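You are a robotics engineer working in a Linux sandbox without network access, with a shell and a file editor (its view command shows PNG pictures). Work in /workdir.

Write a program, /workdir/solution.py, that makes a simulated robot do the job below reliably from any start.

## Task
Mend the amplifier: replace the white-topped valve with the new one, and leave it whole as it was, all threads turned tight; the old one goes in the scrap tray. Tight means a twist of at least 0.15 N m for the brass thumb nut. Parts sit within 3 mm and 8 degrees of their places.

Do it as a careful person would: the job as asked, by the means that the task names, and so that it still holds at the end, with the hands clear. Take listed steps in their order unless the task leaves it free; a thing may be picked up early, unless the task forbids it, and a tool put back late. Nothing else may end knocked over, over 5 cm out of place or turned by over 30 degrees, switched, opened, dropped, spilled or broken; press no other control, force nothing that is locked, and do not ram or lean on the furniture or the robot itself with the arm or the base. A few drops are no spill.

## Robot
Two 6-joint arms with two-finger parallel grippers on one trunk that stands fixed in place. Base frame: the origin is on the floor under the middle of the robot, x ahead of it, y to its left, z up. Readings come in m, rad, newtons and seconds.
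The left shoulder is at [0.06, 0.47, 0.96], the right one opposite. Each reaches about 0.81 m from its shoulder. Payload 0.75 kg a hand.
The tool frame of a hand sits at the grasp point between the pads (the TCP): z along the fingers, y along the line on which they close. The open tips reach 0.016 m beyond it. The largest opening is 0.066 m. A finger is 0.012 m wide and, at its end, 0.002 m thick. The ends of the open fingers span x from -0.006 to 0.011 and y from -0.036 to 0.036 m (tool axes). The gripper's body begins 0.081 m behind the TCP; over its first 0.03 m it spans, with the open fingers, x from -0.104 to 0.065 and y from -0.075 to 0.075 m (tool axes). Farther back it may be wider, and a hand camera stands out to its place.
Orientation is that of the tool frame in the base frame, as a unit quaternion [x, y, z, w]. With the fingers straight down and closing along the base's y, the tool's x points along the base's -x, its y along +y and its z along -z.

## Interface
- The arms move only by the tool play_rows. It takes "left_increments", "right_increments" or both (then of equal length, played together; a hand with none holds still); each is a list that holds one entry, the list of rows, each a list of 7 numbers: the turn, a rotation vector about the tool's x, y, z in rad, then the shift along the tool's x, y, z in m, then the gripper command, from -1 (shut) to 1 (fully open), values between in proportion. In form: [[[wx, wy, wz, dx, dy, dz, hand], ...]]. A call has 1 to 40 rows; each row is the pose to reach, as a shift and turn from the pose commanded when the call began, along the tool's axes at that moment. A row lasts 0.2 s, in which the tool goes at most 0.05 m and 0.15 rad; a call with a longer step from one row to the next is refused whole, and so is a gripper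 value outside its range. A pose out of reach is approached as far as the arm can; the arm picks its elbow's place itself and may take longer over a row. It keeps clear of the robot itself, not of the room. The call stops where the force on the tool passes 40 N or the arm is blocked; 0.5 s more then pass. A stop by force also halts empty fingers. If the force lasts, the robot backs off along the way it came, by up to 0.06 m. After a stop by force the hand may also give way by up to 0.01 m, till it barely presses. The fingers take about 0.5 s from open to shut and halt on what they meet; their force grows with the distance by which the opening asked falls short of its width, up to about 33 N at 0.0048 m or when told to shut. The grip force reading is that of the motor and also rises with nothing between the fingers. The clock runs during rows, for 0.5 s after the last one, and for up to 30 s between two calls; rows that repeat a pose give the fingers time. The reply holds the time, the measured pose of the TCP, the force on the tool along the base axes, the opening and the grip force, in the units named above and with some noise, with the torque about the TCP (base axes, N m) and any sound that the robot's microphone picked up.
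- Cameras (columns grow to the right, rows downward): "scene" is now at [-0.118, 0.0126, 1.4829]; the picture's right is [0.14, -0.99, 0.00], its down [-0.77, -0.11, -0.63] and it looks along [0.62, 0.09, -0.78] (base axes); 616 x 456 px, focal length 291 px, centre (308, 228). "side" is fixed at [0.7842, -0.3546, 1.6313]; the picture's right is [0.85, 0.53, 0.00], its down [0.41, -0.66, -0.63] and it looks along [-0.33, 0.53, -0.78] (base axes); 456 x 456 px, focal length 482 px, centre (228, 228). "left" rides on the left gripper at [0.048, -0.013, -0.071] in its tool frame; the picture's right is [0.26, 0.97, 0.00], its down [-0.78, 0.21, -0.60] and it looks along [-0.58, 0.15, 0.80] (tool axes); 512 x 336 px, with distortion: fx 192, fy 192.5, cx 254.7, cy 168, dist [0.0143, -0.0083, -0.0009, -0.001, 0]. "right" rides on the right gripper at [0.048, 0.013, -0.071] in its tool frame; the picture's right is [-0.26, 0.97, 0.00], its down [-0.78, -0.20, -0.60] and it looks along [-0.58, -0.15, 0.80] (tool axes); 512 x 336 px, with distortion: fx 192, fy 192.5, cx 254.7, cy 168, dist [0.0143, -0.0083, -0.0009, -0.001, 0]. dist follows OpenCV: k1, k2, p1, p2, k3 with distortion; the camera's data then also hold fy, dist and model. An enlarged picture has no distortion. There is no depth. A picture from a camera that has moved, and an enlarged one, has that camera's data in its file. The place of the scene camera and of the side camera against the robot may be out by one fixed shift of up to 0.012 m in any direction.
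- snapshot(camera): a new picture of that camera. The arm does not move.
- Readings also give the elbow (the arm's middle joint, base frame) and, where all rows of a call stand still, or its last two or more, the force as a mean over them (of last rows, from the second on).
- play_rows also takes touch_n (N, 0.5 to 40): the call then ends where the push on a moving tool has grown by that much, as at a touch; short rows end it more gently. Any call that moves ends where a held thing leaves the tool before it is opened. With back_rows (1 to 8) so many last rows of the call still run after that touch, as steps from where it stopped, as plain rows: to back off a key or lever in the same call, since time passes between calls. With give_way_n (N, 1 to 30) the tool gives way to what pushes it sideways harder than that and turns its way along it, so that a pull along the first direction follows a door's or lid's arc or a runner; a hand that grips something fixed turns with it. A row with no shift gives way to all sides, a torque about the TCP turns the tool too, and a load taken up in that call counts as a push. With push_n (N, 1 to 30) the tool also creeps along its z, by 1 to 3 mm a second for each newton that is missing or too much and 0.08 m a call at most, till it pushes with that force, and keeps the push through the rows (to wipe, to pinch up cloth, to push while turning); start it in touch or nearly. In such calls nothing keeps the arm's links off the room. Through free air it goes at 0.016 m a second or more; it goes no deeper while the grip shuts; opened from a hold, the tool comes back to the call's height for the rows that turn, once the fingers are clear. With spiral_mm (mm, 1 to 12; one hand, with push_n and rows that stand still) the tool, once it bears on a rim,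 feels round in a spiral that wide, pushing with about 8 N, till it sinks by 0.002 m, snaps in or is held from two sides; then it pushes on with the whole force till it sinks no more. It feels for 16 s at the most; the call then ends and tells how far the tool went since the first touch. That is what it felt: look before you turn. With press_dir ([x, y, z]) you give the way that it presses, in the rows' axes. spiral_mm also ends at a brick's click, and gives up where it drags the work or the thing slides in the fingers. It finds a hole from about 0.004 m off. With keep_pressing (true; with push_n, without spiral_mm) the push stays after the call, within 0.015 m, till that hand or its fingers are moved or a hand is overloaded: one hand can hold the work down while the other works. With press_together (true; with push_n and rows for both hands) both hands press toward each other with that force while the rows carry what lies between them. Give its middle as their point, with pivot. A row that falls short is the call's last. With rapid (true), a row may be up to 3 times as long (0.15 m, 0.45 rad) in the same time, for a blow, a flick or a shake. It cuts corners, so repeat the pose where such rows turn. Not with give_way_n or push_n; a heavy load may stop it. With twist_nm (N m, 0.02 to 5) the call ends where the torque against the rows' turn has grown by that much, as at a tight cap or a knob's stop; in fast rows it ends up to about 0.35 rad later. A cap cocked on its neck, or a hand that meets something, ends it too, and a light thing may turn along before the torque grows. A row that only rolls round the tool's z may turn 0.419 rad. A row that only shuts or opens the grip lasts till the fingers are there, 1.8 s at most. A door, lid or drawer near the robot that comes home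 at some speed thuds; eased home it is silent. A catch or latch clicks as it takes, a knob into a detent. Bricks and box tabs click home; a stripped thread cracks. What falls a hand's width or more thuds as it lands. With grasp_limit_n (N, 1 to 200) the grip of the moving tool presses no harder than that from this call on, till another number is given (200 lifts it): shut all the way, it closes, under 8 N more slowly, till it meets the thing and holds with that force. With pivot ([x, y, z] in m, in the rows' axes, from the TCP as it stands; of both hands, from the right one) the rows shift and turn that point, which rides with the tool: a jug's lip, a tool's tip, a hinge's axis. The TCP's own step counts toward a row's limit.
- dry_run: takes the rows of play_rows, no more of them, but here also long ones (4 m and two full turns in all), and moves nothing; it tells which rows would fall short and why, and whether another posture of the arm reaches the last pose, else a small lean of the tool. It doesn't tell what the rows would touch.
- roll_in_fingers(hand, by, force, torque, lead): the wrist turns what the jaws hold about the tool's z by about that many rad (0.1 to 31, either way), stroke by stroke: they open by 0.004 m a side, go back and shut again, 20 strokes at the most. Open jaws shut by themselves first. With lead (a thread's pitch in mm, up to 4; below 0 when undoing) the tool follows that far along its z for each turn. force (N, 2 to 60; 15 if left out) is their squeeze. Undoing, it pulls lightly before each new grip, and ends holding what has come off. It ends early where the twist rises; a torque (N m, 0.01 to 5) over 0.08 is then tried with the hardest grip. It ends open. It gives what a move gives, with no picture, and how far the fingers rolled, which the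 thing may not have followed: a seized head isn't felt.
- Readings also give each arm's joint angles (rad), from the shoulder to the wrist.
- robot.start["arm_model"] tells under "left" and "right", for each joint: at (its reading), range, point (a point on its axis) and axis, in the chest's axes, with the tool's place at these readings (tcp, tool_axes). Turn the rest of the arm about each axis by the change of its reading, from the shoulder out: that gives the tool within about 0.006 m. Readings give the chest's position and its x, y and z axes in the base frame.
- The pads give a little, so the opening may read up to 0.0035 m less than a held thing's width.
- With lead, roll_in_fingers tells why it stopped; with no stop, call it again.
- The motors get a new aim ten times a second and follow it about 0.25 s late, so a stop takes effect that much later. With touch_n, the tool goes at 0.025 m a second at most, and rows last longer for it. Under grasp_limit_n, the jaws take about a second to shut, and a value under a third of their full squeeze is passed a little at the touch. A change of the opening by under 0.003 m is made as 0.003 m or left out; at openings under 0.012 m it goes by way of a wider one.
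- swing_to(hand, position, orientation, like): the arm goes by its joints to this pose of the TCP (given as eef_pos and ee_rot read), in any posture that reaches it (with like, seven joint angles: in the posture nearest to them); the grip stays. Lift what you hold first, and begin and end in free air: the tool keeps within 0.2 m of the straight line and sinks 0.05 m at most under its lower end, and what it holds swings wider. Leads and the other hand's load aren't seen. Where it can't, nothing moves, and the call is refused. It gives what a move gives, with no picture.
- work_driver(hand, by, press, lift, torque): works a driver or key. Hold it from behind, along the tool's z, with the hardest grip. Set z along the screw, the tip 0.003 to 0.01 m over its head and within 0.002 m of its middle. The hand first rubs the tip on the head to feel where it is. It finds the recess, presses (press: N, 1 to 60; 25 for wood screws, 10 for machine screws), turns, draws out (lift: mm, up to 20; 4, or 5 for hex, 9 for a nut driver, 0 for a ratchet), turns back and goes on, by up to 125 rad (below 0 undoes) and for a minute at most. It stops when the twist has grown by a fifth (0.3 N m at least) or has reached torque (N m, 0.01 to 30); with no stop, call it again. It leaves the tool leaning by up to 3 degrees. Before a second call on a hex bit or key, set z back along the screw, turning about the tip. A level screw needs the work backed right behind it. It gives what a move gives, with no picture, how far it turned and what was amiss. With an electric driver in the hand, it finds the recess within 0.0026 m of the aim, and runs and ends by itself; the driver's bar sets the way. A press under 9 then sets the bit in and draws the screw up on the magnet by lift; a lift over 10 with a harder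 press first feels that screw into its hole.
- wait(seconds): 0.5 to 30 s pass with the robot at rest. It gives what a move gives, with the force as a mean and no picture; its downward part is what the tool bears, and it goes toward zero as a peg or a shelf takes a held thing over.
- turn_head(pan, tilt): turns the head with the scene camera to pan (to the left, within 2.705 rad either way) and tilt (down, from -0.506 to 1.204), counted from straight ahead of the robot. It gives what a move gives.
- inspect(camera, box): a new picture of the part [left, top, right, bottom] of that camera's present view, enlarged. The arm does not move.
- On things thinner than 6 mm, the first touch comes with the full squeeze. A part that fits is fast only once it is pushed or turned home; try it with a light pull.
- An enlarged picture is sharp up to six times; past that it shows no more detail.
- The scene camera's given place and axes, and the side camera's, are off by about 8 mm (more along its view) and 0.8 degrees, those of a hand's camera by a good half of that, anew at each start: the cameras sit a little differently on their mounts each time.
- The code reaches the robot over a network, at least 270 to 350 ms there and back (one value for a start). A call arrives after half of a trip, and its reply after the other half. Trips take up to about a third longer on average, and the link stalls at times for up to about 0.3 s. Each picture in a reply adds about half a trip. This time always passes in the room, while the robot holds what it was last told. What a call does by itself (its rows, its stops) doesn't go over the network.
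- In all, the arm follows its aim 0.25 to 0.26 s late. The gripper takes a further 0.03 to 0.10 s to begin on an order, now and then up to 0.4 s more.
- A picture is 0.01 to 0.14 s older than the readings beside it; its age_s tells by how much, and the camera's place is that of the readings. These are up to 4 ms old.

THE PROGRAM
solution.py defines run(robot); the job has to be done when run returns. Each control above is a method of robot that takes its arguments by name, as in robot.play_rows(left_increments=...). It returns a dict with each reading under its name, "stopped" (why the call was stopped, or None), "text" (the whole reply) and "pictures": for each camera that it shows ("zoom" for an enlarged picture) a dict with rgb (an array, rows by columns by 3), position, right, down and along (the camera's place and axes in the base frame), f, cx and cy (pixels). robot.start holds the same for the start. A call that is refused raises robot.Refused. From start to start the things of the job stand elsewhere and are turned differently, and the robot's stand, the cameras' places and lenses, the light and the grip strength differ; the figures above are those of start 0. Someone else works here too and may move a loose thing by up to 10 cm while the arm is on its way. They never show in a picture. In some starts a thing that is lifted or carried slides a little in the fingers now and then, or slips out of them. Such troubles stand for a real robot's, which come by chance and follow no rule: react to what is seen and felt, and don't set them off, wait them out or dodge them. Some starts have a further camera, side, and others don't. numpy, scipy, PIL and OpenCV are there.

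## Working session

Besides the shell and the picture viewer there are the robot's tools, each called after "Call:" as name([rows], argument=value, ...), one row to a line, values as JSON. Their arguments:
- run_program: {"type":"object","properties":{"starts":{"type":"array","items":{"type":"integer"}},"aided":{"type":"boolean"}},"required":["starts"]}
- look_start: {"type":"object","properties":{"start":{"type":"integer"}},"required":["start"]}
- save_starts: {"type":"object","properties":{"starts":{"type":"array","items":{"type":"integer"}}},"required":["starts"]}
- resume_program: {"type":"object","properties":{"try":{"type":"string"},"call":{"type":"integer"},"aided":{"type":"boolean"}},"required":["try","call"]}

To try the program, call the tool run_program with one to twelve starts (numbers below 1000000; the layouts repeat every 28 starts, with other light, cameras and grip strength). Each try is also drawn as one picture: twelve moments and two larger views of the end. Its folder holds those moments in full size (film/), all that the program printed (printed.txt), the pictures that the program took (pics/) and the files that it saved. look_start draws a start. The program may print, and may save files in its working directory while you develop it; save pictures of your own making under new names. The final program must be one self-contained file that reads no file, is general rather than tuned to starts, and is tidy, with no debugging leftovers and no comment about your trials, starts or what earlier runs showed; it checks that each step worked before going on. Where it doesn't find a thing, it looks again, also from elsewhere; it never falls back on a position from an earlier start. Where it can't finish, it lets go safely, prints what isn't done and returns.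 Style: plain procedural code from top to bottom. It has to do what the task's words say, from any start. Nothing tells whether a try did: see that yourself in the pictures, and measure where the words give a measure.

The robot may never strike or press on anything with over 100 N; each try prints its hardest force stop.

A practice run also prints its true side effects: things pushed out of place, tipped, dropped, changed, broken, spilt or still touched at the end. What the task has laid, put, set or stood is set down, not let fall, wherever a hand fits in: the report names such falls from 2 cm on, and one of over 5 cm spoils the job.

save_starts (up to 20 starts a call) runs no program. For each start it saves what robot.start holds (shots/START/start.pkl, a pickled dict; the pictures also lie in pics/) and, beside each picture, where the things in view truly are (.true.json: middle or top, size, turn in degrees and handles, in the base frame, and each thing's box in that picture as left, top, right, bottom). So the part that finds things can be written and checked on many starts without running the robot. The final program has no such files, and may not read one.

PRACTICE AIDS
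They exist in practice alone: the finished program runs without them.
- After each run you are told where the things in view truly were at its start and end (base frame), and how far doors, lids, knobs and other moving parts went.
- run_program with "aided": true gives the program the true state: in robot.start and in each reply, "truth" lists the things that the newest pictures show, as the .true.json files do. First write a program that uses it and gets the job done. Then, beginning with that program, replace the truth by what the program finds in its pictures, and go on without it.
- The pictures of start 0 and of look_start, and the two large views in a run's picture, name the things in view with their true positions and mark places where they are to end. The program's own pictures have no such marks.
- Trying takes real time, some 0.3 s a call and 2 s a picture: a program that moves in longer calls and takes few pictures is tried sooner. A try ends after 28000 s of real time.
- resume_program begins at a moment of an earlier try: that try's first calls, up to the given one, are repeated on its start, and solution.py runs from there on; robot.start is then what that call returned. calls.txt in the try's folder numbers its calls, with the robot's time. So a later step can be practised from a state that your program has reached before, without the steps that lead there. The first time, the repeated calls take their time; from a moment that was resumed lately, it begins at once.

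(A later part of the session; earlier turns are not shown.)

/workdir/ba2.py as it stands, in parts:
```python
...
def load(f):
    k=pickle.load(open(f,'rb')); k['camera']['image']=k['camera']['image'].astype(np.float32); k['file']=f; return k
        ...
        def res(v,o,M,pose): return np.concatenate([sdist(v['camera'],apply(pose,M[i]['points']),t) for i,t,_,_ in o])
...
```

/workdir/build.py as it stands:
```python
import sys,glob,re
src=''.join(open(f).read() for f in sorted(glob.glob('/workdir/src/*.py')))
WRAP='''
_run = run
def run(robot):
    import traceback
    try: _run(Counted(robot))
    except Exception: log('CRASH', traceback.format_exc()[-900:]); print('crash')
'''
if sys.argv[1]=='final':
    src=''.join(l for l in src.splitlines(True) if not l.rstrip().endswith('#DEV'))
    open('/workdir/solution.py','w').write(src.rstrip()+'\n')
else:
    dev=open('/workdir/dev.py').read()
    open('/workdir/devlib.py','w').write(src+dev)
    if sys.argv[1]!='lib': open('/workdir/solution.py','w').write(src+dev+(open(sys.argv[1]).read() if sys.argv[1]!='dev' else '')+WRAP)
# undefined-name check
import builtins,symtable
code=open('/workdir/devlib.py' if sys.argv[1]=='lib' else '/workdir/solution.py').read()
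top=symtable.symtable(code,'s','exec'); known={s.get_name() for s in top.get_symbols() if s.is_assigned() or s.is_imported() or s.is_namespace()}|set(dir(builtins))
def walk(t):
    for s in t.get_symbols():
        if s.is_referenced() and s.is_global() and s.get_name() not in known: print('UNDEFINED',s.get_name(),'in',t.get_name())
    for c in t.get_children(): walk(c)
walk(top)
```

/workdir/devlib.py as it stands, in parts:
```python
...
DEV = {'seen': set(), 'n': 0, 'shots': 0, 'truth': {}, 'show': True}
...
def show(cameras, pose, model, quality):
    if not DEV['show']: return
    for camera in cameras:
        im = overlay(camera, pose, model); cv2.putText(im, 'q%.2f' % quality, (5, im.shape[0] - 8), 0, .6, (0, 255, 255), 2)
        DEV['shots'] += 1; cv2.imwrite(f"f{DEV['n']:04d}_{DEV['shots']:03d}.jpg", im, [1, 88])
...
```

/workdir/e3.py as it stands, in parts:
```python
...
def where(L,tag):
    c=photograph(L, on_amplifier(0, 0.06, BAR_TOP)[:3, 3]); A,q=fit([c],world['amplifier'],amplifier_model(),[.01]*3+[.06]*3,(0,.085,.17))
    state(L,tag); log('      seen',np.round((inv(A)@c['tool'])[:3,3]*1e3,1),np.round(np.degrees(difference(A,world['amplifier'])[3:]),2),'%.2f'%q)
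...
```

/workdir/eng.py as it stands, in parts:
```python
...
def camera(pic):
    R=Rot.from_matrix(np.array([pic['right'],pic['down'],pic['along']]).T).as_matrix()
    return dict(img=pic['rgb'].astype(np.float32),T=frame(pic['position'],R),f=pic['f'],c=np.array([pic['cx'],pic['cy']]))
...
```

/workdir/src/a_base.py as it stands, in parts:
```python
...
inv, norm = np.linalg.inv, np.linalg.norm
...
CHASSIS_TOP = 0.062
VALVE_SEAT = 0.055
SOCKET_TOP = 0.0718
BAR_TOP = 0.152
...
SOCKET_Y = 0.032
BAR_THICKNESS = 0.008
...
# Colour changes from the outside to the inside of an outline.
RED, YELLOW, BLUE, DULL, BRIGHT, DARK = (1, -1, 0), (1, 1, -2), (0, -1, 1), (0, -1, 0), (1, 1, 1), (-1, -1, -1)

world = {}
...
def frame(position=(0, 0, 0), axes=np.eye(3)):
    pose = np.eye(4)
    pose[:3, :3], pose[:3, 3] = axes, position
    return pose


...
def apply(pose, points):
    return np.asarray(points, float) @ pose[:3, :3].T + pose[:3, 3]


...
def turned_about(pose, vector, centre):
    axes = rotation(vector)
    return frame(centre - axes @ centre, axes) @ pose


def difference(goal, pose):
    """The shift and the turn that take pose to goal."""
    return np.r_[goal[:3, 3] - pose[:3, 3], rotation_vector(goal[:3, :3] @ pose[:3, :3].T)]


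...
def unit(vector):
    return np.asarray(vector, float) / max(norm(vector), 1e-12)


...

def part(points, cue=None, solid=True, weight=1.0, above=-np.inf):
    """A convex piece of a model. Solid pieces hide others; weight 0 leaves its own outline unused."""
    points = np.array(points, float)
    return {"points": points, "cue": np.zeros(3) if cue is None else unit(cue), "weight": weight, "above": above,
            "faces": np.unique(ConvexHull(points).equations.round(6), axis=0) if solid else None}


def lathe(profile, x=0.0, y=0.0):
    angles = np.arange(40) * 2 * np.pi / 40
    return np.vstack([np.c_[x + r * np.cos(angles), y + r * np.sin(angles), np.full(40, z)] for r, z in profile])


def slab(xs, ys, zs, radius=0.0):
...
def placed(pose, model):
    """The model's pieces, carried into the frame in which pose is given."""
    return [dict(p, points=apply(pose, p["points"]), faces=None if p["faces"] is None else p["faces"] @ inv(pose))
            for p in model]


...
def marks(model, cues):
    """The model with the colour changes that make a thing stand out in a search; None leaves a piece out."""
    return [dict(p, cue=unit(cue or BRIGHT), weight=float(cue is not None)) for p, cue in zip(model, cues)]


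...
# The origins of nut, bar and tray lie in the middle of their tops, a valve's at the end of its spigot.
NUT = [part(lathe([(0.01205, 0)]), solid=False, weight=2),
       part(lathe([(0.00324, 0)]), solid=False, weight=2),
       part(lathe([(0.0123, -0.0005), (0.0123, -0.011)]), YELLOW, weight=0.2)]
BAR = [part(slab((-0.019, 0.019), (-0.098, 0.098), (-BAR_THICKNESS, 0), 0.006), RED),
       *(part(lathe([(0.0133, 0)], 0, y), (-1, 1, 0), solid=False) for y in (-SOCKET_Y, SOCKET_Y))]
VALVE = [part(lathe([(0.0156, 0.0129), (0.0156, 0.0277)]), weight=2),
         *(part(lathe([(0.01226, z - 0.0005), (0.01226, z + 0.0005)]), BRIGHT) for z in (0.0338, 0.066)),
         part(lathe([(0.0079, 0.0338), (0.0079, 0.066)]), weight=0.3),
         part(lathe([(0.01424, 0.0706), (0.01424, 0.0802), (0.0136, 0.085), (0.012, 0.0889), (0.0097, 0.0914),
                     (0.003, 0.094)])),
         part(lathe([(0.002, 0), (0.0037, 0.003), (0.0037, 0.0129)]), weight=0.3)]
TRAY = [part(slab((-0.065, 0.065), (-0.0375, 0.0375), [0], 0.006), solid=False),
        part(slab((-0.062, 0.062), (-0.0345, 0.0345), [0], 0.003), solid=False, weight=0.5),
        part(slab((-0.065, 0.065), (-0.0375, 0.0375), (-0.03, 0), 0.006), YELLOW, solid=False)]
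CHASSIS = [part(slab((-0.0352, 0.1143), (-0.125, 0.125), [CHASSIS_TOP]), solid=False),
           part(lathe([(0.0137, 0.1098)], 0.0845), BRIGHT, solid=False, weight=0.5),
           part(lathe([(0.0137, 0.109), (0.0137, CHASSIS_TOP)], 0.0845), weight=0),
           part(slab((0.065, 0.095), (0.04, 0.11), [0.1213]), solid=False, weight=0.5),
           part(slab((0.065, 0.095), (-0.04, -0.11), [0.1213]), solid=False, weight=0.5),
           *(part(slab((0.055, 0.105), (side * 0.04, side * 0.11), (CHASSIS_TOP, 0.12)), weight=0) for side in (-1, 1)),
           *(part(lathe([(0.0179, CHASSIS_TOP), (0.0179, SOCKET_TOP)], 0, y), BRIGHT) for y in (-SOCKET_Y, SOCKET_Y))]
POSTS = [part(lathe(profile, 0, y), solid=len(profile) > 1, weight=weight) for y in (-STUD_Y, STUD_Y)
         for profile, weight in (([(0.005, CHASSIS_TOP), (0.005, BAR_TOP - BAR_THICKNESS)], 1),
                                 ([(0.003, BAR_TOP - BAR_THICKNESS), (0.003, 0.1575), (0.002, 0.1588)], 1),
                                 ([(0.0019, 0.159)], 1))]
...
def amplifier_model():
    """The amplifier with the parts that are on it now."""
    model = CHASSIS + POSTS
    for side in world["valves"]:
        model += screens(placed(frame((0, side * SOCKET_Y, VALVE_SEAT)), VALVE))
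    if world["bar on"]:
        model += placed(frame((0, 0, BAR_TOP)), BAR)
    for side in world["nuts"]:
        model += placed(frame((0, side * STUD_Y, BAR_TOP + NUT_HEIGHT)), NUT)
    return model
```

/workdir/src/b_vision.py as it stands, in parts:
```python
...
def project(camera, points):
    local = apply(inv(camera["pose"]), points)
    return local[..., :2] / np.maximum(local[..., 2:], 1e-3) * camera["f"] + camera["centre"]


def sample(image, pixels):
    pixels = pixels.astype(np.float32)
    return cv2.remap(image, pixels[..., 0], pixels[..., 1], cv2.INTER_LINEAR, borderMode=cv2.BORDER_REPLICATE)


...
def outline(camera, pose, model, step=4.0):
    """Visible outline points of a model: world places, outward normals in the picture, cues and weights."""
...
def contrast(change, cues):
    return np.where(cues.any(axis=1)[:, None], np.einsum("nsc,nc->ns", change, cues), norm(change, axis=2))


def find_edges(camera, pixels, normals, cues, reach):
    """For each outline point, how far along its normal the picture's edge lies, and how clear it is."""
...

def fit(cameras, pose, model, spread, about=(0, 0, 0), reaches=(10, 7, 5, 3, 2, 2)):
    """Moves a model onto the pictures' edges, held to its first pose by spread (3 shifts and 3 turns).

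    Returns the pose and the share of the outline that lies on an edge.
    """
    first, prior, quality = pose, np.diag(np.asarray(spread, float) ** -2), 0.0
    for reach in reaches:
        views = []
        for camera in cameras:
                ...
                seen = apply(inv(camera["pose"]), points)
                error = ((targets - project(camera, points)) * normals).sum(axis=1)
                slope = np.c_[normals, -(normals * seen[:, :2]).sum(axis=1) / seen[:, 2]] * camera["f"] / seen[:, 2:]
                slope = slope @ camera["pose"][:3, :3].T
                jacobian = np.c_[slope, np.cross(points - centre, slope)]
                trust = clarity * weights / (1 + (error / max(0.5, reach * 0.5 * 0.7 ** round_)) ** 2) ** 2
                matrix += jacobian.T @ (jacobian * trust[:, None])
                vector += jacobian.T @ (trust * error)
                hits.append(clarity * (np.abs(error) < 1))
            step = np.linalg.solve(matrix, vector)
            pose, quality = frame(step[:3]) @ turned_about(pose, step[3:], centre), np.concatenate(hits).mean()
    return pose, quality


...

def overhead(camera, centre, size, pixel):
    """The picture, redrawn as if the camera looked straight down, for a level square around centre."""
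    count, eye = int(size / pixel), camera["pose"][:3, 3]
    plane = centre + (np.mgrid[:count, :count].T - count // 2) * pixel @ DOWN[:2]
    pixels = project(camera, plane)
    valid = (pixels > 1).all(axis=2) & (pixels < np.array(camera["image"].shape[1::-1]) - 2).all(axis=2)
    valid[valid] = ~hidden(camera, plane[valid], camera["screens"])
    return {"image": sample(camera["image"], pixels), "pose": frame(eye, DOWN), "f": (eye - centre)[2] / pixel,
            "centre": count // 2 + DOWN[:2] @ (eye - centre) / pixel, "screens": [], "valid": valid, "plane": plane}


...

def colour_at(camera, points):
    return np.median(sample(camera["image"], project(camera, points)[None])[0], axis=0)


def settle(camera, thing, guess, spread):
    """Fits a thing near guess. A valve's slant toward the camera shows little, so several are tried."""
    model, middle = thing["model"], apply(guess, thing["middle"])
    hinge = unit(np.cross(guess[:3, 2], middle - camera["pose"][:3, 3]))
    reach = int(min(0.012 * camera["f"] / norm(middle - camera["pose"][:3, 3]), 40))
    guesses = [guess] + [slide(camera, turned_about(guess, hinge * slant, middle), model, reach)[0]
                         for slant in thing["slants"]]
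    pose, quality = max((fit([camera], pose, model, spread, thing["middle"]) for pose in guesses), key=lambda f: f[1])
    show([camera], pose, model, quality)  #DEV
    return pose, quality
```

```bash
cd /workdir && rm -rf src_old && cp -r src src_old && python3 - <<'EOF'
def sub(p,a,b,n=1):
    s=open(p).read(); assert s.count(a)>=1,(p,a); open(p,'w').write(s.replace(a,b))
def between_(p,a,b,new):
    s=open(p).read(); i=s.index(a); j=s.index(b,i) if b else len(s); open(p,'w').write(s[:i]+new+s[j:])
A='src/a_base.py'; B='src/b_vision.py'
sub(A,'SOCKET_TOP = 0.0718','SOCKET_TOP = 0.0663')
between_(A,'NUT = [part','POSTS = [','''NUT = [part(lathe([(0.01205, 0)]), solid=False, weight=2),
       part(lathe([(0.00336, 0)]), solid=False, weight=2),
       part(lathe([(0.0121, 0), (0.0121, -0.0101)]), YELLOW, weight=0.2)]
BAR = [part(slab((-0.019, 0.019), (-0.098, 0.098), (-BAR_THICKNESS, 0), 0.006), RED),
       *(part(lathe([(0.0133, 0)], 0, y), (-1, 1, 0), solid=False) for y in (-SOCKET_Y, SOCKET_Y))]
VALVE_ENDS = [part(lathe([(0.0156, 0.0134), (0.0156, 0.0281)]), weight=2),
              part(lathe([(0.01425, 0.0703), (0.01425, 0.0825), (0.0135, 0.086), (0.0125, 0.0885), (0.0099, 0.091),
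                          (0.005, 0.0931), (0.001, 0.0938)])),
              part(lathe([(0.002, 0.0012), (0.0036, 0.003), (0.0036, 0.0134)]), weight=0.3)]
OLD_VALVE = VALVE_ENDS + [part(lathe([(0.0141, 0.0281), (0.0141, 0.0703)]), weight=0.2)]
NEW_VALVE = VALVE_ENDS + [*(part(lathe([(0.01226, z - 0.0005), (0.01226, z + 0.0005)]), BRIGHT) for z in (0.0341, 0.0659)),
                          part(lathe([(0.0078, 0.0341), (0.0078, 0.0659)]), weight=0.3)]
TRAY = [part(slab((-0.065, 0.065), (-0.0375, 0.0375), [0], 0.008), solid=False),
        part(slab((-0.0624, 0.0624), (-0.0349, 0.0349), [0], 0.006), solid=False, weight=0.5),
        part(slab((-0.065, 0.065), (-0.0375, 0.0375), (-0.03, 0), 0.008), YELLOW, solid=False)]
DECK = [part(slab((-0.035, 0.115), (-0.1252, 0.1252), [CHASSIS_TOP]), solid=False),
        *(part(lathe([(0.017, CHASSIS_TOP), (0.0181, SOCKET_TOP)], 0, y), BRIGHT) for y in (-SOCKET_Y, SOCKET_Y))]
HOLES = [part(lathe([(0.0044, SOCKET_TOP)]), DARK, solid=False),
         *(part(lathe([(0.0016, SOCKET_TOP)], x, y), DARK, solid=False) for x, y, _ in lathe([(0.0089, 0)])[::5])]
BACK_ROW = [part(lathe([(0.0138, 0.1097)], 0.0848), BRIGHT, solid=False, weight=0.5),
            part(lathe([(0.0138, 0.109), (0.0138, CHASSIS_TOP)], 0.0848), weight=0),
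            *(part(slab((0.065, 0.095), ys, [0.1214]), solid=False, weight=0.5) for ys in ((-0.1, -0.04), (0.04, 0.11))),
            *(part(slab((0.055, 0.105), ys, (CHASSIS_TOP, 0.12)), weight=0) for ys in ((-0.1, -0.04), (0.04, 0.11)))]
''')
between_(A,'    model = CHASSIS + POSTS','    if world["bar on"]','''    model = DECK + BACK_ROW + POSTS
    for side in (-1, 1):
        if side in world["valves"]:
            model += placed(frame((0, side * SOCKET_Y, VALVE_SEAT)), marks(OLD_VALVE, [(0, 0, 0), (0, 0, 0), None, None]))
        else:
            model += placed(frame((0, side * SOCKET_Y, 0)), HOLES)
''')
sub(A,'''    """The model with the colour changes that make a thing stand out in a search; None leaves a piece out."""
    return [dict(p, cue=unit(cue or BRIGHT), weight=float(cue is not None)) for p, cue in zip(model, cues)]''','''    """The model with other colour changes to look for; None leaves a piece's outline out."""
    return [dict(p, cue=unit(cue or ANY), weight=float(cue is not None)) for p, cue in zip(model, cues)]''')
sub(A,'[(0, 0, 0), (0, 0, 0), None, None]','[ANY, ANY, None, None]')
sub(A,'RED, YELLOW, BLUE, DULL, BRIGHT, DARK = (1, -1, 0), (1, 1, -2), (0, -1, 1), (0, -1, 0), (1, 1, 1), (-1, -1, -1)','RED, YELLOW, BLUE, GREEN = (1, -1, 0), (1, 1, -2), (0, -1, 1), (-1, 1, 0)\nANY, DULL, BRIGHT, DARK = (0, 0, 0), (0, -1, 0), (1, 1, 1), (-1, -1, -1)')
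sub(A,'0, y), (-1, 1, 0), solid=False)','0, y), GREEN, solid=False)')
sub(A,'def part(points, cue=None,','def part(points, cue=ANY,')
sub(A,'"cue": np.zeros(3) if cue is None else unit(cue),','"cue": unit(cue),')
sub(B,'''                hits.append(clarity * (np.abs(error) < 1))
''','''                hits.append(np.c_[clarity * (np.abs(error) < 1), weights])
''')
sub(B,'''            pose, quality = frame(step[:3]) @ turned_about(pose, step[3:], centre), np.concatenate(hits).mean()''','''            pose, quality = frame(step[:3]) @ turned_about(pose, step[3:], centre), np.concatenate(hits).mean()''')
between_(B,'def fit(','def overhead','''def fit(camera, pose, model, spread, about=(0, 0, 0)):
    """Moves a model onto a picture's edges, held to its first pose by spread (for shifts, for turns).

    Returns the pose and the share of the outline that lies on an edge.
    """
    first, prior = pose, np.diag(np.repeat(spread, 3) ** -2.0)
    for reach in (10, 7, 5, 3, 2, 2):
        points, normals, cues, weights = outline(camera, pose, model)
        if len(points) < 24:
            return first, 0.0
        local, pixels = apply(inv(pose), points), project(camera, points)
        offset, clarity = find_edges(camera, pixels, normals, cues, reach)
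        targets = pixels + offset[:, None] * normals
        for tolerance in np.maximum(0.5, reach * 0.5 * 0.7 ** np.arange(5)):
            points, centre = apply(pose, local), apply(pose, about)
            seen = apply(inv(camera["pose"]), points)
            error = ((targets - project(camera, points)) * normals).sum(axis=1)
            slope = np.c_[normals, -(normals * seen[:, :2]).sum(axis=1) / seen[:, 2]] * camera["f"] / seen[:, 2:]
            slope = slope @ camera["pose"][:3, :3].T
            jacobian = np.c_[slope, np.cross(points - centre, slope)]
            trusted = jacobian.T * clarity * weights / (1 + (error / tolerance) ** 2) ** 2
            pull = prior @ difference(first @ frame(about), pose @ frame(about))
            step = np.linalg.solve(prior + trusted @ jacobian, pull + trusted @ error)
            pose = frame(step[:3]) @ turned_about(pose, step[3:], centre)
    return pose, np.average(clarity * (np.abs(error) < 1), weights=np.minimum(weights, 1))


def slide(camera, pose, model, reach):
    """Shifts a model across the picture, by about reach at most, to where it fits best; returns pose and score."""
    points, normals, cues, weights = outline(camera, pose, model, 6.0)
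    if len(points) < 16:
        return pose, 0.0
    scale = camera["f"] / np.median(apply(inv(camera["pose"]), points)[:, 2])
    step = max(2.0, reach * scale / 20)
    image = cv2.GaussianBlur(camera["image"], (0, 0), 0.75 * step)
    shifts = step * np.mgrid[-20:21, -20:21].reshape(2, -1).T
    inside, outside = (sample(image, (project(camera, points) + way * step * normals)[:, None] + shifts) for way in (-1, 1))
    edges = np.tanh(contrast(inside - outside, cues) / np.where(cues.any(axis=1), 30, 60)[:, None])
    scores = weights @ edges / weights.sum()
    return frame(camera["pose"][:3, :2] @ shifts[scores.argmax()] / scale) @ pose, scores.max()


''')
between_(B,'def colour_at',None,'''def settle(camera, thing, guess, spread):
    """Fits a thing near guess. Where that is not convincing, other distances, slants and turns are tried."""
    model, middle = thing["model"], apply(guess, thing["middle"])
    fits = [fit(camera, guess, model, spread, thing["middle"])]
    sight_line = middle - camera["pose"][:3, 3]
    hinge = unit(np.cross(guess[:3, 2], sight_line))
    for reach, stretches, turns in ((0.01, [0], [0]), (0.025, (-0.12, 0, 0.12), thing["turns"])):
        if max(quality for _, quality in fits) < 0.85:
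            guesses = [frame(sight_line * stretch) @ turned_about(guess, hinge * slant + unit(sight_line) * turn, middle)
                       for stretch in stretches for slant in thing["slants"] for turn in turns]
            guesses = sorted((slide(camera, pose, model, reach) for pose in guesses), key=lambda g: -g[1])
            fits += [fit(camera, pose, model, spread, thing["middle"]) for pose, _ in guesses[:6]]
    pose, quality = max(fits, key=lambda f: f[1])
    show([camera], pose, model, quality)  #DEV
    return pose, quality
''')
EOF
python3 build.py lib; cat > t22.py <<'EOF'
from ba2 import *
import sys,time
rng=np.random.default_rng(0)
T={'newvalve':dict(model=NEW_VALVE,middle=(0,0,.05),slants=[-.3,-.15,0,.15,.3],turns=[-.2,0,.2]),'oldvalve':dict(model=OLD_VALVE,middle=(0,0,.05),slants=[-.3,-.15,0,.15,.3],turns=[-.2,0,.2]),
'nut':dict(model=NUT,middle=(0,0,0),slants=[0],turns=[0]),'tray':dict(model=TRAY,middle=(0,0,0),slants=[-.15,0,.15],turns=[-.1,0,.1]),'bar':dict(model=BAR,middle=(0,0,0),slants=[0],turns=[-.1,0,.1])}
for name in sys.argv[1:]:
    th=T[name]; fs=sorted(glob.glob(f'runs/028_start[06]/k*_{name}.pkl'))+sorted(glob.glob(f'runs/028_start2/k*_{name}.pkl'))[:6]
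    fs=fs[::2] if len(fs)>20 else fs
    for f in fs:
        k=load(f); t0=time.time(); p,q=settle(k['camera'],th,k['guess'],(.006,.1)); t1=time.time()-t0; res=[]
        if q<.5: print(f[5:],'%.2f'%q); continue
        for _ in range(2):
            g=frame(rng.normal(size=3)*.008)@turned_about(p,rng.normal(size=3)*.08,apply(p,th['middle']))
            p2,q2=settle(k['camera'],th,g,(.006,.1)); res.append('%.2f %.1fmm %.1fdeg'%(q2,1e3*norm(apply(p2,th['middle'])-apply(p,th['middle'])),57*norm(np.cross(p[:3,2],p2[:3,2]))))
        print(f[5:],'%.2f %.1fs'%(q,t1),res)
EOF
(python3 t22.py newvalve nut > v/o1.txt &  python3 t22.py oldvalve tray bar > v/o2.txt; wait); cat v/o1.txt v/o2.txt
```

```text
UNDEFINED VALVE in list_things
028_start0/k0275_newvalve.pkl 0.88 0.3s ['0.88 0.9mm 0.3deg', '0.88 0.1mm 0.1deg']
028_start0/k0283_newvalve.pkl 0.85 0.0s ['0.85 0.0mm 0.0deg', '0.85 0.0mm 0.0deg']
028_start0/k0308_newvalve.pkl 0.87 0.0s ['0.84 0.0mm 0.0deg', '0.83 0.0mm 0.0deg']
028_start0/k0324_newvalve.pkl 0.81 1.5s ['0.54 3.0mm 4.2deg', '0.83 0.0mm 0.1deg']
028_start0/k0331_newvalve.pkl 0.90 0.3s ['0.88 0.1mm 0.1deg', '0.88 0.1mm 0.0deg']
028_start0/k0336_newvalve.pkl 0.83 1.3s ['0.83 0.0mm 0.1deg', '0.46 7.6mm 16.3deg']
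028_start0/k0358_newvalve.pkl 0.83 1.2s ['0.83 0.0mm 0.0deg', '0.84 0.1mm 0.1deg']
028_start0/k0373_newvalve.pkl 0.85 1.4s ['0.85 0.2mm 0.1deg', '0.86 0.1mm 0.1deg']
028_start0/k0394_newvalve.pkl 0.88 0.0s ['0.87 0.0mm 0.0deg', '0.85 0.1mm 0.0deg']
028_start0/k0412_newvalve.pkl 0.88 0.0s ['0.87 0.0mm 0.0deg', '0.86 0.0mm 0.0deg']
028_start6/k0332_newvalve.pkl 0.21
028_start6/k0334_newvalve.pkl 0.30
028_start6/k0336_newvalve.pkl 0.19
028_start6/k0340_newvalve.pkl 0.75 1.6s ['0.75 0.2mm 0.1deg', '0.75 0.1mm 0.1deg']
028_start6/k0342_newvalve.pkl 0.34
028_start6/k0344_newvalve.pkl 0.26
028_start6/k0348_newvalve.pkl 0.31
028_start6/k0350_newvalve.pkl 0.39
028_start6/k0352_newvalve.pkl 0.32
028_start6/k0356_newvalve.pkl 0.29
028_start6/k0358_newvalve.pkl 0.28
028_start6/k0360_newvalve.pkl 0.29
028_start6/k0364_newvalve.pkl 0.34
028_start6/k0366_newvalve.pkl 0.45
028_start6/k0368_newvalve.pkl 0.45
028_start6/k0373_newvalve.pkl 0.91 0.3s ['0.91 0.0mm 0.0deg', '0.88 0.1mm 0.2deg']
028_start6/k0392_newvalve.pkl 0.75 1.3s ['0.75 0.2mm 0.2deg', '0.73 0.1mm 0.0deg']
028_start2/k0332_newvalve.pkl 0.55 1.6s ['0.80 5.0mm 6.7deg', '0.50 6.7mm 1.4deg']
028_start2/k0341_newvalve.pkl 0.56 1.5s ['0.61 2.2mm 1.8deg', '0.85 2.0mm 7.5deg']
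028_start2/k0350_newvalve.pkl 0.54 1.5s ['0.55 6.5mm 3.4deg', '0.81 1.2mm 7.4deg']
028_start0/k0060_nut.pkl 0.91 0.0s ['0.91 0.0mm 0.0deg', '0.91 0.0mm 0.1deg']
028_start0/k0162_nut.pkl 0.87 0.0s ['0.88 0.0mm 0.0deg', '0.56 1.6mm 2.4deg']
028_start0/k0458_nut.pkl 0.95 0.1s ['0.95 0.0mm 0.0deg', '0.95 0.0mm 0.0deg']
028_start0/k0465_nut.pkl 0.92 0.0s ['0.92 0.0mm 0.0deg', '0.92 0.0mm 0.0deg']
028_start0/k0478_nut.pkl 0.83 0.2s ['0.84 0.0mm 0.0deg', '0.84 0.0mm 0.0deg']
028_start0/k0484_nut.pkl 0.92 0.0s ['0.92 0.0mm 0.0deg', '0.92 0.0mm 0.0deg']
028_start0/k0575_nut.pkl 0.95 0.1s ['0.95 0.0mm 0.0deg', '0.95 0.0mm 0.1deg']
028_start0/k0578_nut.pkl 0.94 0.0s ['0.94 0.0mm 0.0deg', '0.94 0.0mm 0.0deg']
028_start0/k0588_nut.pkl 0.94 0.0s ['0.94 0.0mm 0.0deg', '0.94 0.0mm 0.0deg']
028_start0/k0594_nut.pkl 0.86 0.3s ['0.63 1.8mm 2.0deg', '0.85 0.0mm 0.1deg']
028_start6/k0062_nut.pkl 0.89 0.0s ['0.24 7.6mm 9.4deg', '0.55 0.4mm 2.0deg']
028_start6/k0224_nut.pkl 0.95 0.0s ['0.95 0.0mm 0.0deg', '0.95 0.0mm 0.0deg']
028_start2/k0070_nut.pkl 0.91 0.0s ['0.90 0.0mm 0.0deg', '0.91 0.0mm 0.0deg']
028_start2/k0233_nut.pkl 0.96 0.0s ['0.96 0.0mm 0.0deg', '0.94 0.0mm 0.0deg']
028_start0/k0217_oldvalve.pkl 0.94 0.0s ['0.92 0.1mm 0.0deg', '0.93 0.0mm 0.0deg']
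028_start0/k0225_oldvalve.pkl 0.89 0.2s ['0.62 7.0mm 6.1deg', '0.85 0.2mm 0.1deg']
028_start0/k0230_oldvalve.pkl 0.87 1.1s ['0.85 0.1mm 0.1deg', '0.86 0.1mm 0.1deg']
028_start0/k0239_oldvalve.pkl 0.81 1.1s ['0.83 0.1mm 0.2deg', '0.83 0.5mm 0.4deg']
028_start0/k0246_oldvalve.pkl 0.85 0.2s ['0.83 2.9mm 1.9deg', '0.83 0.1mm 0.2deg']
028_start0/k0258_oldvalve.pkl 0.93 0.0s ['0.92 0.1mm 0.1deg', '0.53 23.0mm 14.6deg']
028_start6/k0282_oldvalve.pkl 0.95 0.0s ['0.96 0.0mm 0.0deg', '0.69 4.8mm 9.5deg']
028_start6/k0290_oldvalve.pkl 0.76 1.2s ['0.76 0.6mm 0.4deg', '0.72 0.3mm 0.4deg']
028_start6/k0299_oldvalve.pkl 0.79 1.1s ['0.78 0.5mm 0.2deg', '0.77 1.4mm 0.8deg']
028_start6/k0303_oldvalve.pkl 0.77 1.2s ['0.74 0.1mm 0.2deg', '0.77 0.3mm 0.3deg']
028_start6/k0314_oldvalve.pkl 0.87 0.0s ['0.49 8.1mm 8.4deg', '0.87 0.1mm 0.0deg']
028_start2/k0288_oldvalve.pkl 0.93 0.0s ['0.92 0.0mm 0.0deg', '0.92 0.0mm 0.0deg']
028_start2/k0297_oldvalve.pkl 0.86 0.2s ['0.61 6.0mm 9.1deg', '0.86 0.3mm 0.2deg']
028_start2/k0301_oldvalve.pkl 0.84 1.1s ['0.86 0.1mm 0.0deg', '0.85 0.3mm 0.2deg']
028_start0/k0197_tray.pkl 0.96 2.7s ['0.96 0.0mm 0.0deg', '0.96 0.0mm 0.1deg']
028_start0/k0257_tray.pkl 0.92 0.2s ['0.89 0.8mm 1.4deg', '0.79 25.4mm 3.3deg']
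028_start0/k0270_tray.pkl 0.99 0.0s ['0.99 0.0mm 0.0deg', '0.99 0.0mm 0.0deg']
028_start6/k0262_tray.pkl 0.87 0.3s ['0.83 5.3mm 9.7deg', '0.93 16.4mm 2.9deg']
028_start6/k0313_tray.pkl 0.86 0.0s ['0.84 20.7mm 5.5deg', '0.86 26.4mm 5.7deg']
028_start6/k0326_tray.pkl 0.97 0.0s ['0.97 0.0mm 0.0deg', '0.97 0.0mm 0.1deg']
028_start2/k0271_tray.pkl 0.93 0.4s ['0.86 5.5mm 5.3deg', '0.93 0.0mm 0.0deg']
028_start2/k0311_tray.pkl 0.70 1.1s ['0.70 2.3mm 5.5deg', '0.70 2.2mm 5.5deg']
028_start2/k0323_tray.pkl 1.00 0.0s ['1.00 0.0mm 0.1deg', '1.00 0.0mm 0.0deg']
028_start0/k0181_bar.pkl 0.84 0.3s ['0.84 0.0mm 0.1deg', '0.83 0.0mm 0.2deg']
028_start0/k0420_bar.pkl 0.99 0.0s ['0.99 0.0mm 0.1deg', '0.99 0.0mm 0.0deg']
028_start0/k0424_bar.pkl 0.98 0.0s ['0.98 0.1mm 0.8deg', '0.98 0.0mm 0.1deg']
028_start0/k0433_bar.pkl 0.94 0.0s ['0.94 0.0mm 0.0deg', '0.94 0.0mm 0.1deg']
028_start0/k0439_bar.pkl 0.85 0.3s ['0.85 0.0mm 0.0deg', '0.85 0.0mm 0.0deg']
028_start0/k0451_bar.pkl 0.89 0.0s ['0.89 0.0mm 0.1deg', '0.89 0.0mm 0.0deg']
028_start6/k0245_bar.pkl 0.89 0.0s ['0.89 0.0mm 0.0deg', '0.90 0.0mm 0.2deg']
028_start2/k0254_bar.pkl 0.95 0.0s ['0.95 0.0mm 0.0deg', '0.95 0.0mm 0.0deg']
```

```bash
cd /workdir && python3 - <<'EOF'
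exec(open('/dev/stdin').read()) if False else None
def sub(p,a,b,n=1):
    s=open(p).read(); assert s.count(a)>=1,(p,a); open(p,'w').write(s.replace(a,b))
def between_(p,a,b,new):
    s=open(p).read(); i=s.index(a); j=s.index(b,i) if b else len(s); open(p,'w').write(s[:i]+new+s[j:])
open('ed.py','w').write('''def sub(p,a,b):
    p='/workdir/src/'+p if '/' not in p else p
    s=open(p).read(); assert s.count(a)>=1,(p,a); open(p,'w').write(s.replace(a,b))
def span(p,a,b,new):
    p='/workdir/src/'+p if '/' not in p else p
    s=open(p).read(); i=s.index(a); j=s.index(b,i) if b else len(s); open(p,'w').write(s[:i]+new+s[j:])
A,B,C,D,E,F,G='a_base.py b_vision.py c_motion.py d_things.py e_nuts.py f_valves.py g_run.py'.split()
''')
B='src/b_vision.py'
between_(B,'def settle',None,'''def settle(camera, thing, guess, spread):
    """Fits a thing near guess. While that is not convincing, other distances, slants and turns are tried."""
    model = thing["model"]
    best = fit(camera, guess, model, spread, thing["middle"])
    for round_, reach in enumerate((0.01, 0.025, 0.01, 0.01)):
        if best[1] > 0.85 or (round_ > 1 and best[1] < 0.45):
            break
        start = best[0] if round_ > 1 else guess
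        middle = apply(start, thing["middle"])
        sight_line = middle - camera["pose"][:3, 3]
        hinge = unit(np.cross(start[:3, 2], sight_line))
        guesses = [frame(sight_line * stretch) @ turned_about(start, hinge * slant + unit(sight_line) * turn, middle)
                   for stretch in np.array([-0.12, 0, 0.12]) / max(round_, 1) for slant in thing["slants"]
                   for turn in np.array(thing["turns"] if round_ else [0]) / max(round_, 1)]
        guesses = sorted((slide(camera, pose, model, reach) for pose in guesses), key=lambda g: -g[1])
        fits = [fit(camera, pose, model, spread, thing["middle"]) for pose, _ in guesses[:6]]
        best = max([best] + fits, key=lambda f: f[1])
    show([camera], best[0], model, best[1])  #DEV
    return best
''')
EOF
python3 build.py lib; (python3 t22.py newvalve nut > v/o1.txt &  python3 t22.py oldvalve  > v/o2.txt; wait); cat v/o1.txt v/o2.txt | grep -v "0.[0-3]mm.*0.[0-3]mm"
cat > t23.py <<'EOF'
from ba2 import *
for run,pairs in (('028_start0',[(357,358),(367,368),(372,373),(387,388),(393,394),(404,405),(411,412)]),('032_start0',[(454,456),(455,456),(467,469),(468,469)])):
  for a,b in pairs:
    ka,kb=load(f'runs/{run}/k{a:04d}_amp.pkl'),load(f'runs/{run}/k{b:04d}_newvalve.pkl')
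    world.update(valves={1},nuts=set()); world['bar on']=False
    M=amplifier_model(); c=ka['camera']; mid=apply(inv(ka['amplifier']),c['tool'][:3,3])
    amp,q=max((fit(c,g,M,(.01,.06),mid) for g in (ka['amplifier'],slide(c,ka['amplifier'],M,.01)[0])),key=lambda f:f[1])
    v,qv=settle(kb['camera'],dict(model=NEW_VALVE,middle=(0,0,.05),slants=[-.15,0,.15],turns=[0]),kb['guess'],(.004,.06))
    rel=inv(inv(c['tool'])@amp@frame((0,-SOCKET_Y,VALVE_SEAT)))@inv(kb['camera']['tool'])@v
    t=[t for t in kb['truth'] if t['name']=='valve'][1]
    print(a,'%.2f %.2f'%(q,qv),(rel[:3,3]*1e3).round(1),'mid',(apply(rel,(0,0,.047))*1e3-(0,0,47)).round(1),'tilt',(rel[:2,2]*57).round(1),'truth',((np.array(t['centre'])-(.43,.108,.882))*1e3).round(),t['tilt'])
EOF
python3 t23.py
```

```text
UNDEFINED VALVE in list_things
028_start0/k0275_newvalve.pkl 0.88 0.5s ['0.88 1.0mm 0.5deg', '0.87 2.1mm 0.9deg']
028_start0/k0336_newvalve.pkl 0.85 3.3s ['0.86 0.0mm 0.0deg', '0.62 24.2mm 38.7deg']
028_start6/k0332_newvalve.pkl 0.21
028_start6/k0334_newvalve.pkl 0.31
028_start6/k0336_newvalve.pkl 0.20
028_start6/k0342_newvalve.pkl 0.34
028_start6/k0344_newvalve.pkl 0.22
028_start6/k0348_newvalve.pkl 0.33
028_start6/k0350_newvalve.pkl 0.41
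028_start6/k0352_newvalve.pkl 0.32
028_start6/k0356_newvalve.pkl 0.29
028_start6/k0358_newvalve.pkl 0.30
028_start6/k0360_newvalve.pkl 0.29
028_start6/k0364_newvalve.pkl 0.34
028_start6/k0366_newvalve.pkl 0.45
028_start6/k0368_newvalve.pkl 0.54 3.0s ['0.57 53.1mm 6.0deg', '0.44 9.6mm 4.2deg']
028_start2/k0341_newvalve.pkl 0.59 3.9s ['0.85 11.9mm 22.1deg', '0.64 37.2mm 25.7deg']
028_start2/k0350_newvalve.pkl 0.60 4.1s ['0.59 1.4mm 0.3deg', '0.82 11.1mm 22.3deg']
028_start0/k0060_nut.pkl 0.91 0.0s ['0.91 0.0mm 0.0deg', '0.19 8.1mm 3.3deg']
028_start2/k0070_nut.pkl 0.91 0.0s ['0.31 20.9mm 10.4deg', '0.33 14.6mm 4.4deg']
028_start0/k0258_oldvalve.pkl 0.93 0.0s ['0.92 0.1mm 0.1deg', '0.64 28.8mm 10.6deg']
028_start6/k0299_oldvalve.pkl 0.79 3.4s ['0.79 0.1mm 0.1deg', '0.79 0.8mm 0.4deg']
028_start6/k0303_oldvalve.pkl 0.78 3.4s ['0.79 3.7mm 2.6deg', '0.79 0.3mm 0.2deg']
357 0.91 0.83 [-0.9  0.5 23.5] mid [-0.9  0.3 23.5] tilt [-0.1 -0.3] truth [ 0. -1. 23.] 1
367 0.93 0.84 [ 0.7 -1.7 12.5] mid [ 0.6 -1.9 12.5] tilt [-0.1 -0.2] truth [ 1. -3. 12.] 1
372 0.92 0.85 [-0.2 -1.7 23.8] mid [-0.2 -2.  23.8] tilt [ 0.  -0.3] truth [ 1. -3. 24.] 0
387 0.94 0.84 [ 2.6 -2.4 12.5] mid [ 2.2 -2.1 12.5] tilt [-0.5  0.5] truth [ 3. -3. 12.] 0
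393 0.95 0.88 [ 0.4 -0.9 24.7] mid [ 0.5 -0.8 24.7] tilt [0.  0.1] truth [ 1. -2. 25.] 0
404 0.89 0.85 [0.3 0.5 8.8] mid [0.4 0.8 8.8] tilt [0.1 0.4] truth [1. 0. 8.] 1
411 0.86 0.89 [-0.1  0.3  0.8] mid [0.7 0.4 0.8] tilt [0.9 0.2] truth [ 1. -1.  1.] 1
454 0.92 0.87 [-0.6 -0.9 29.1] mid [-0.6 -1.  29.1] tilt [ 0.  -0.1] truth [-1. -2. 27.] 1
455 0.87 0.87 [-0.9 -0.8 28.1] mid [-0.8 -0.9 28.1] tilt [ 0.1 -0. ] truth [-1. -2. 27.] 1
467 0.84 0.86 [-0.   0.2  2.2] mid [-1.3  0.4  2.2] tilt [-1.6  0.3] truth [-1. -1.  1.] 1
468 0.86 0.86 [-0.2  0.3  2. ] mid [-1.4  0.5  2. ] tilt [-1.5  0.2] truth [-1. -1.  1.] 1
```

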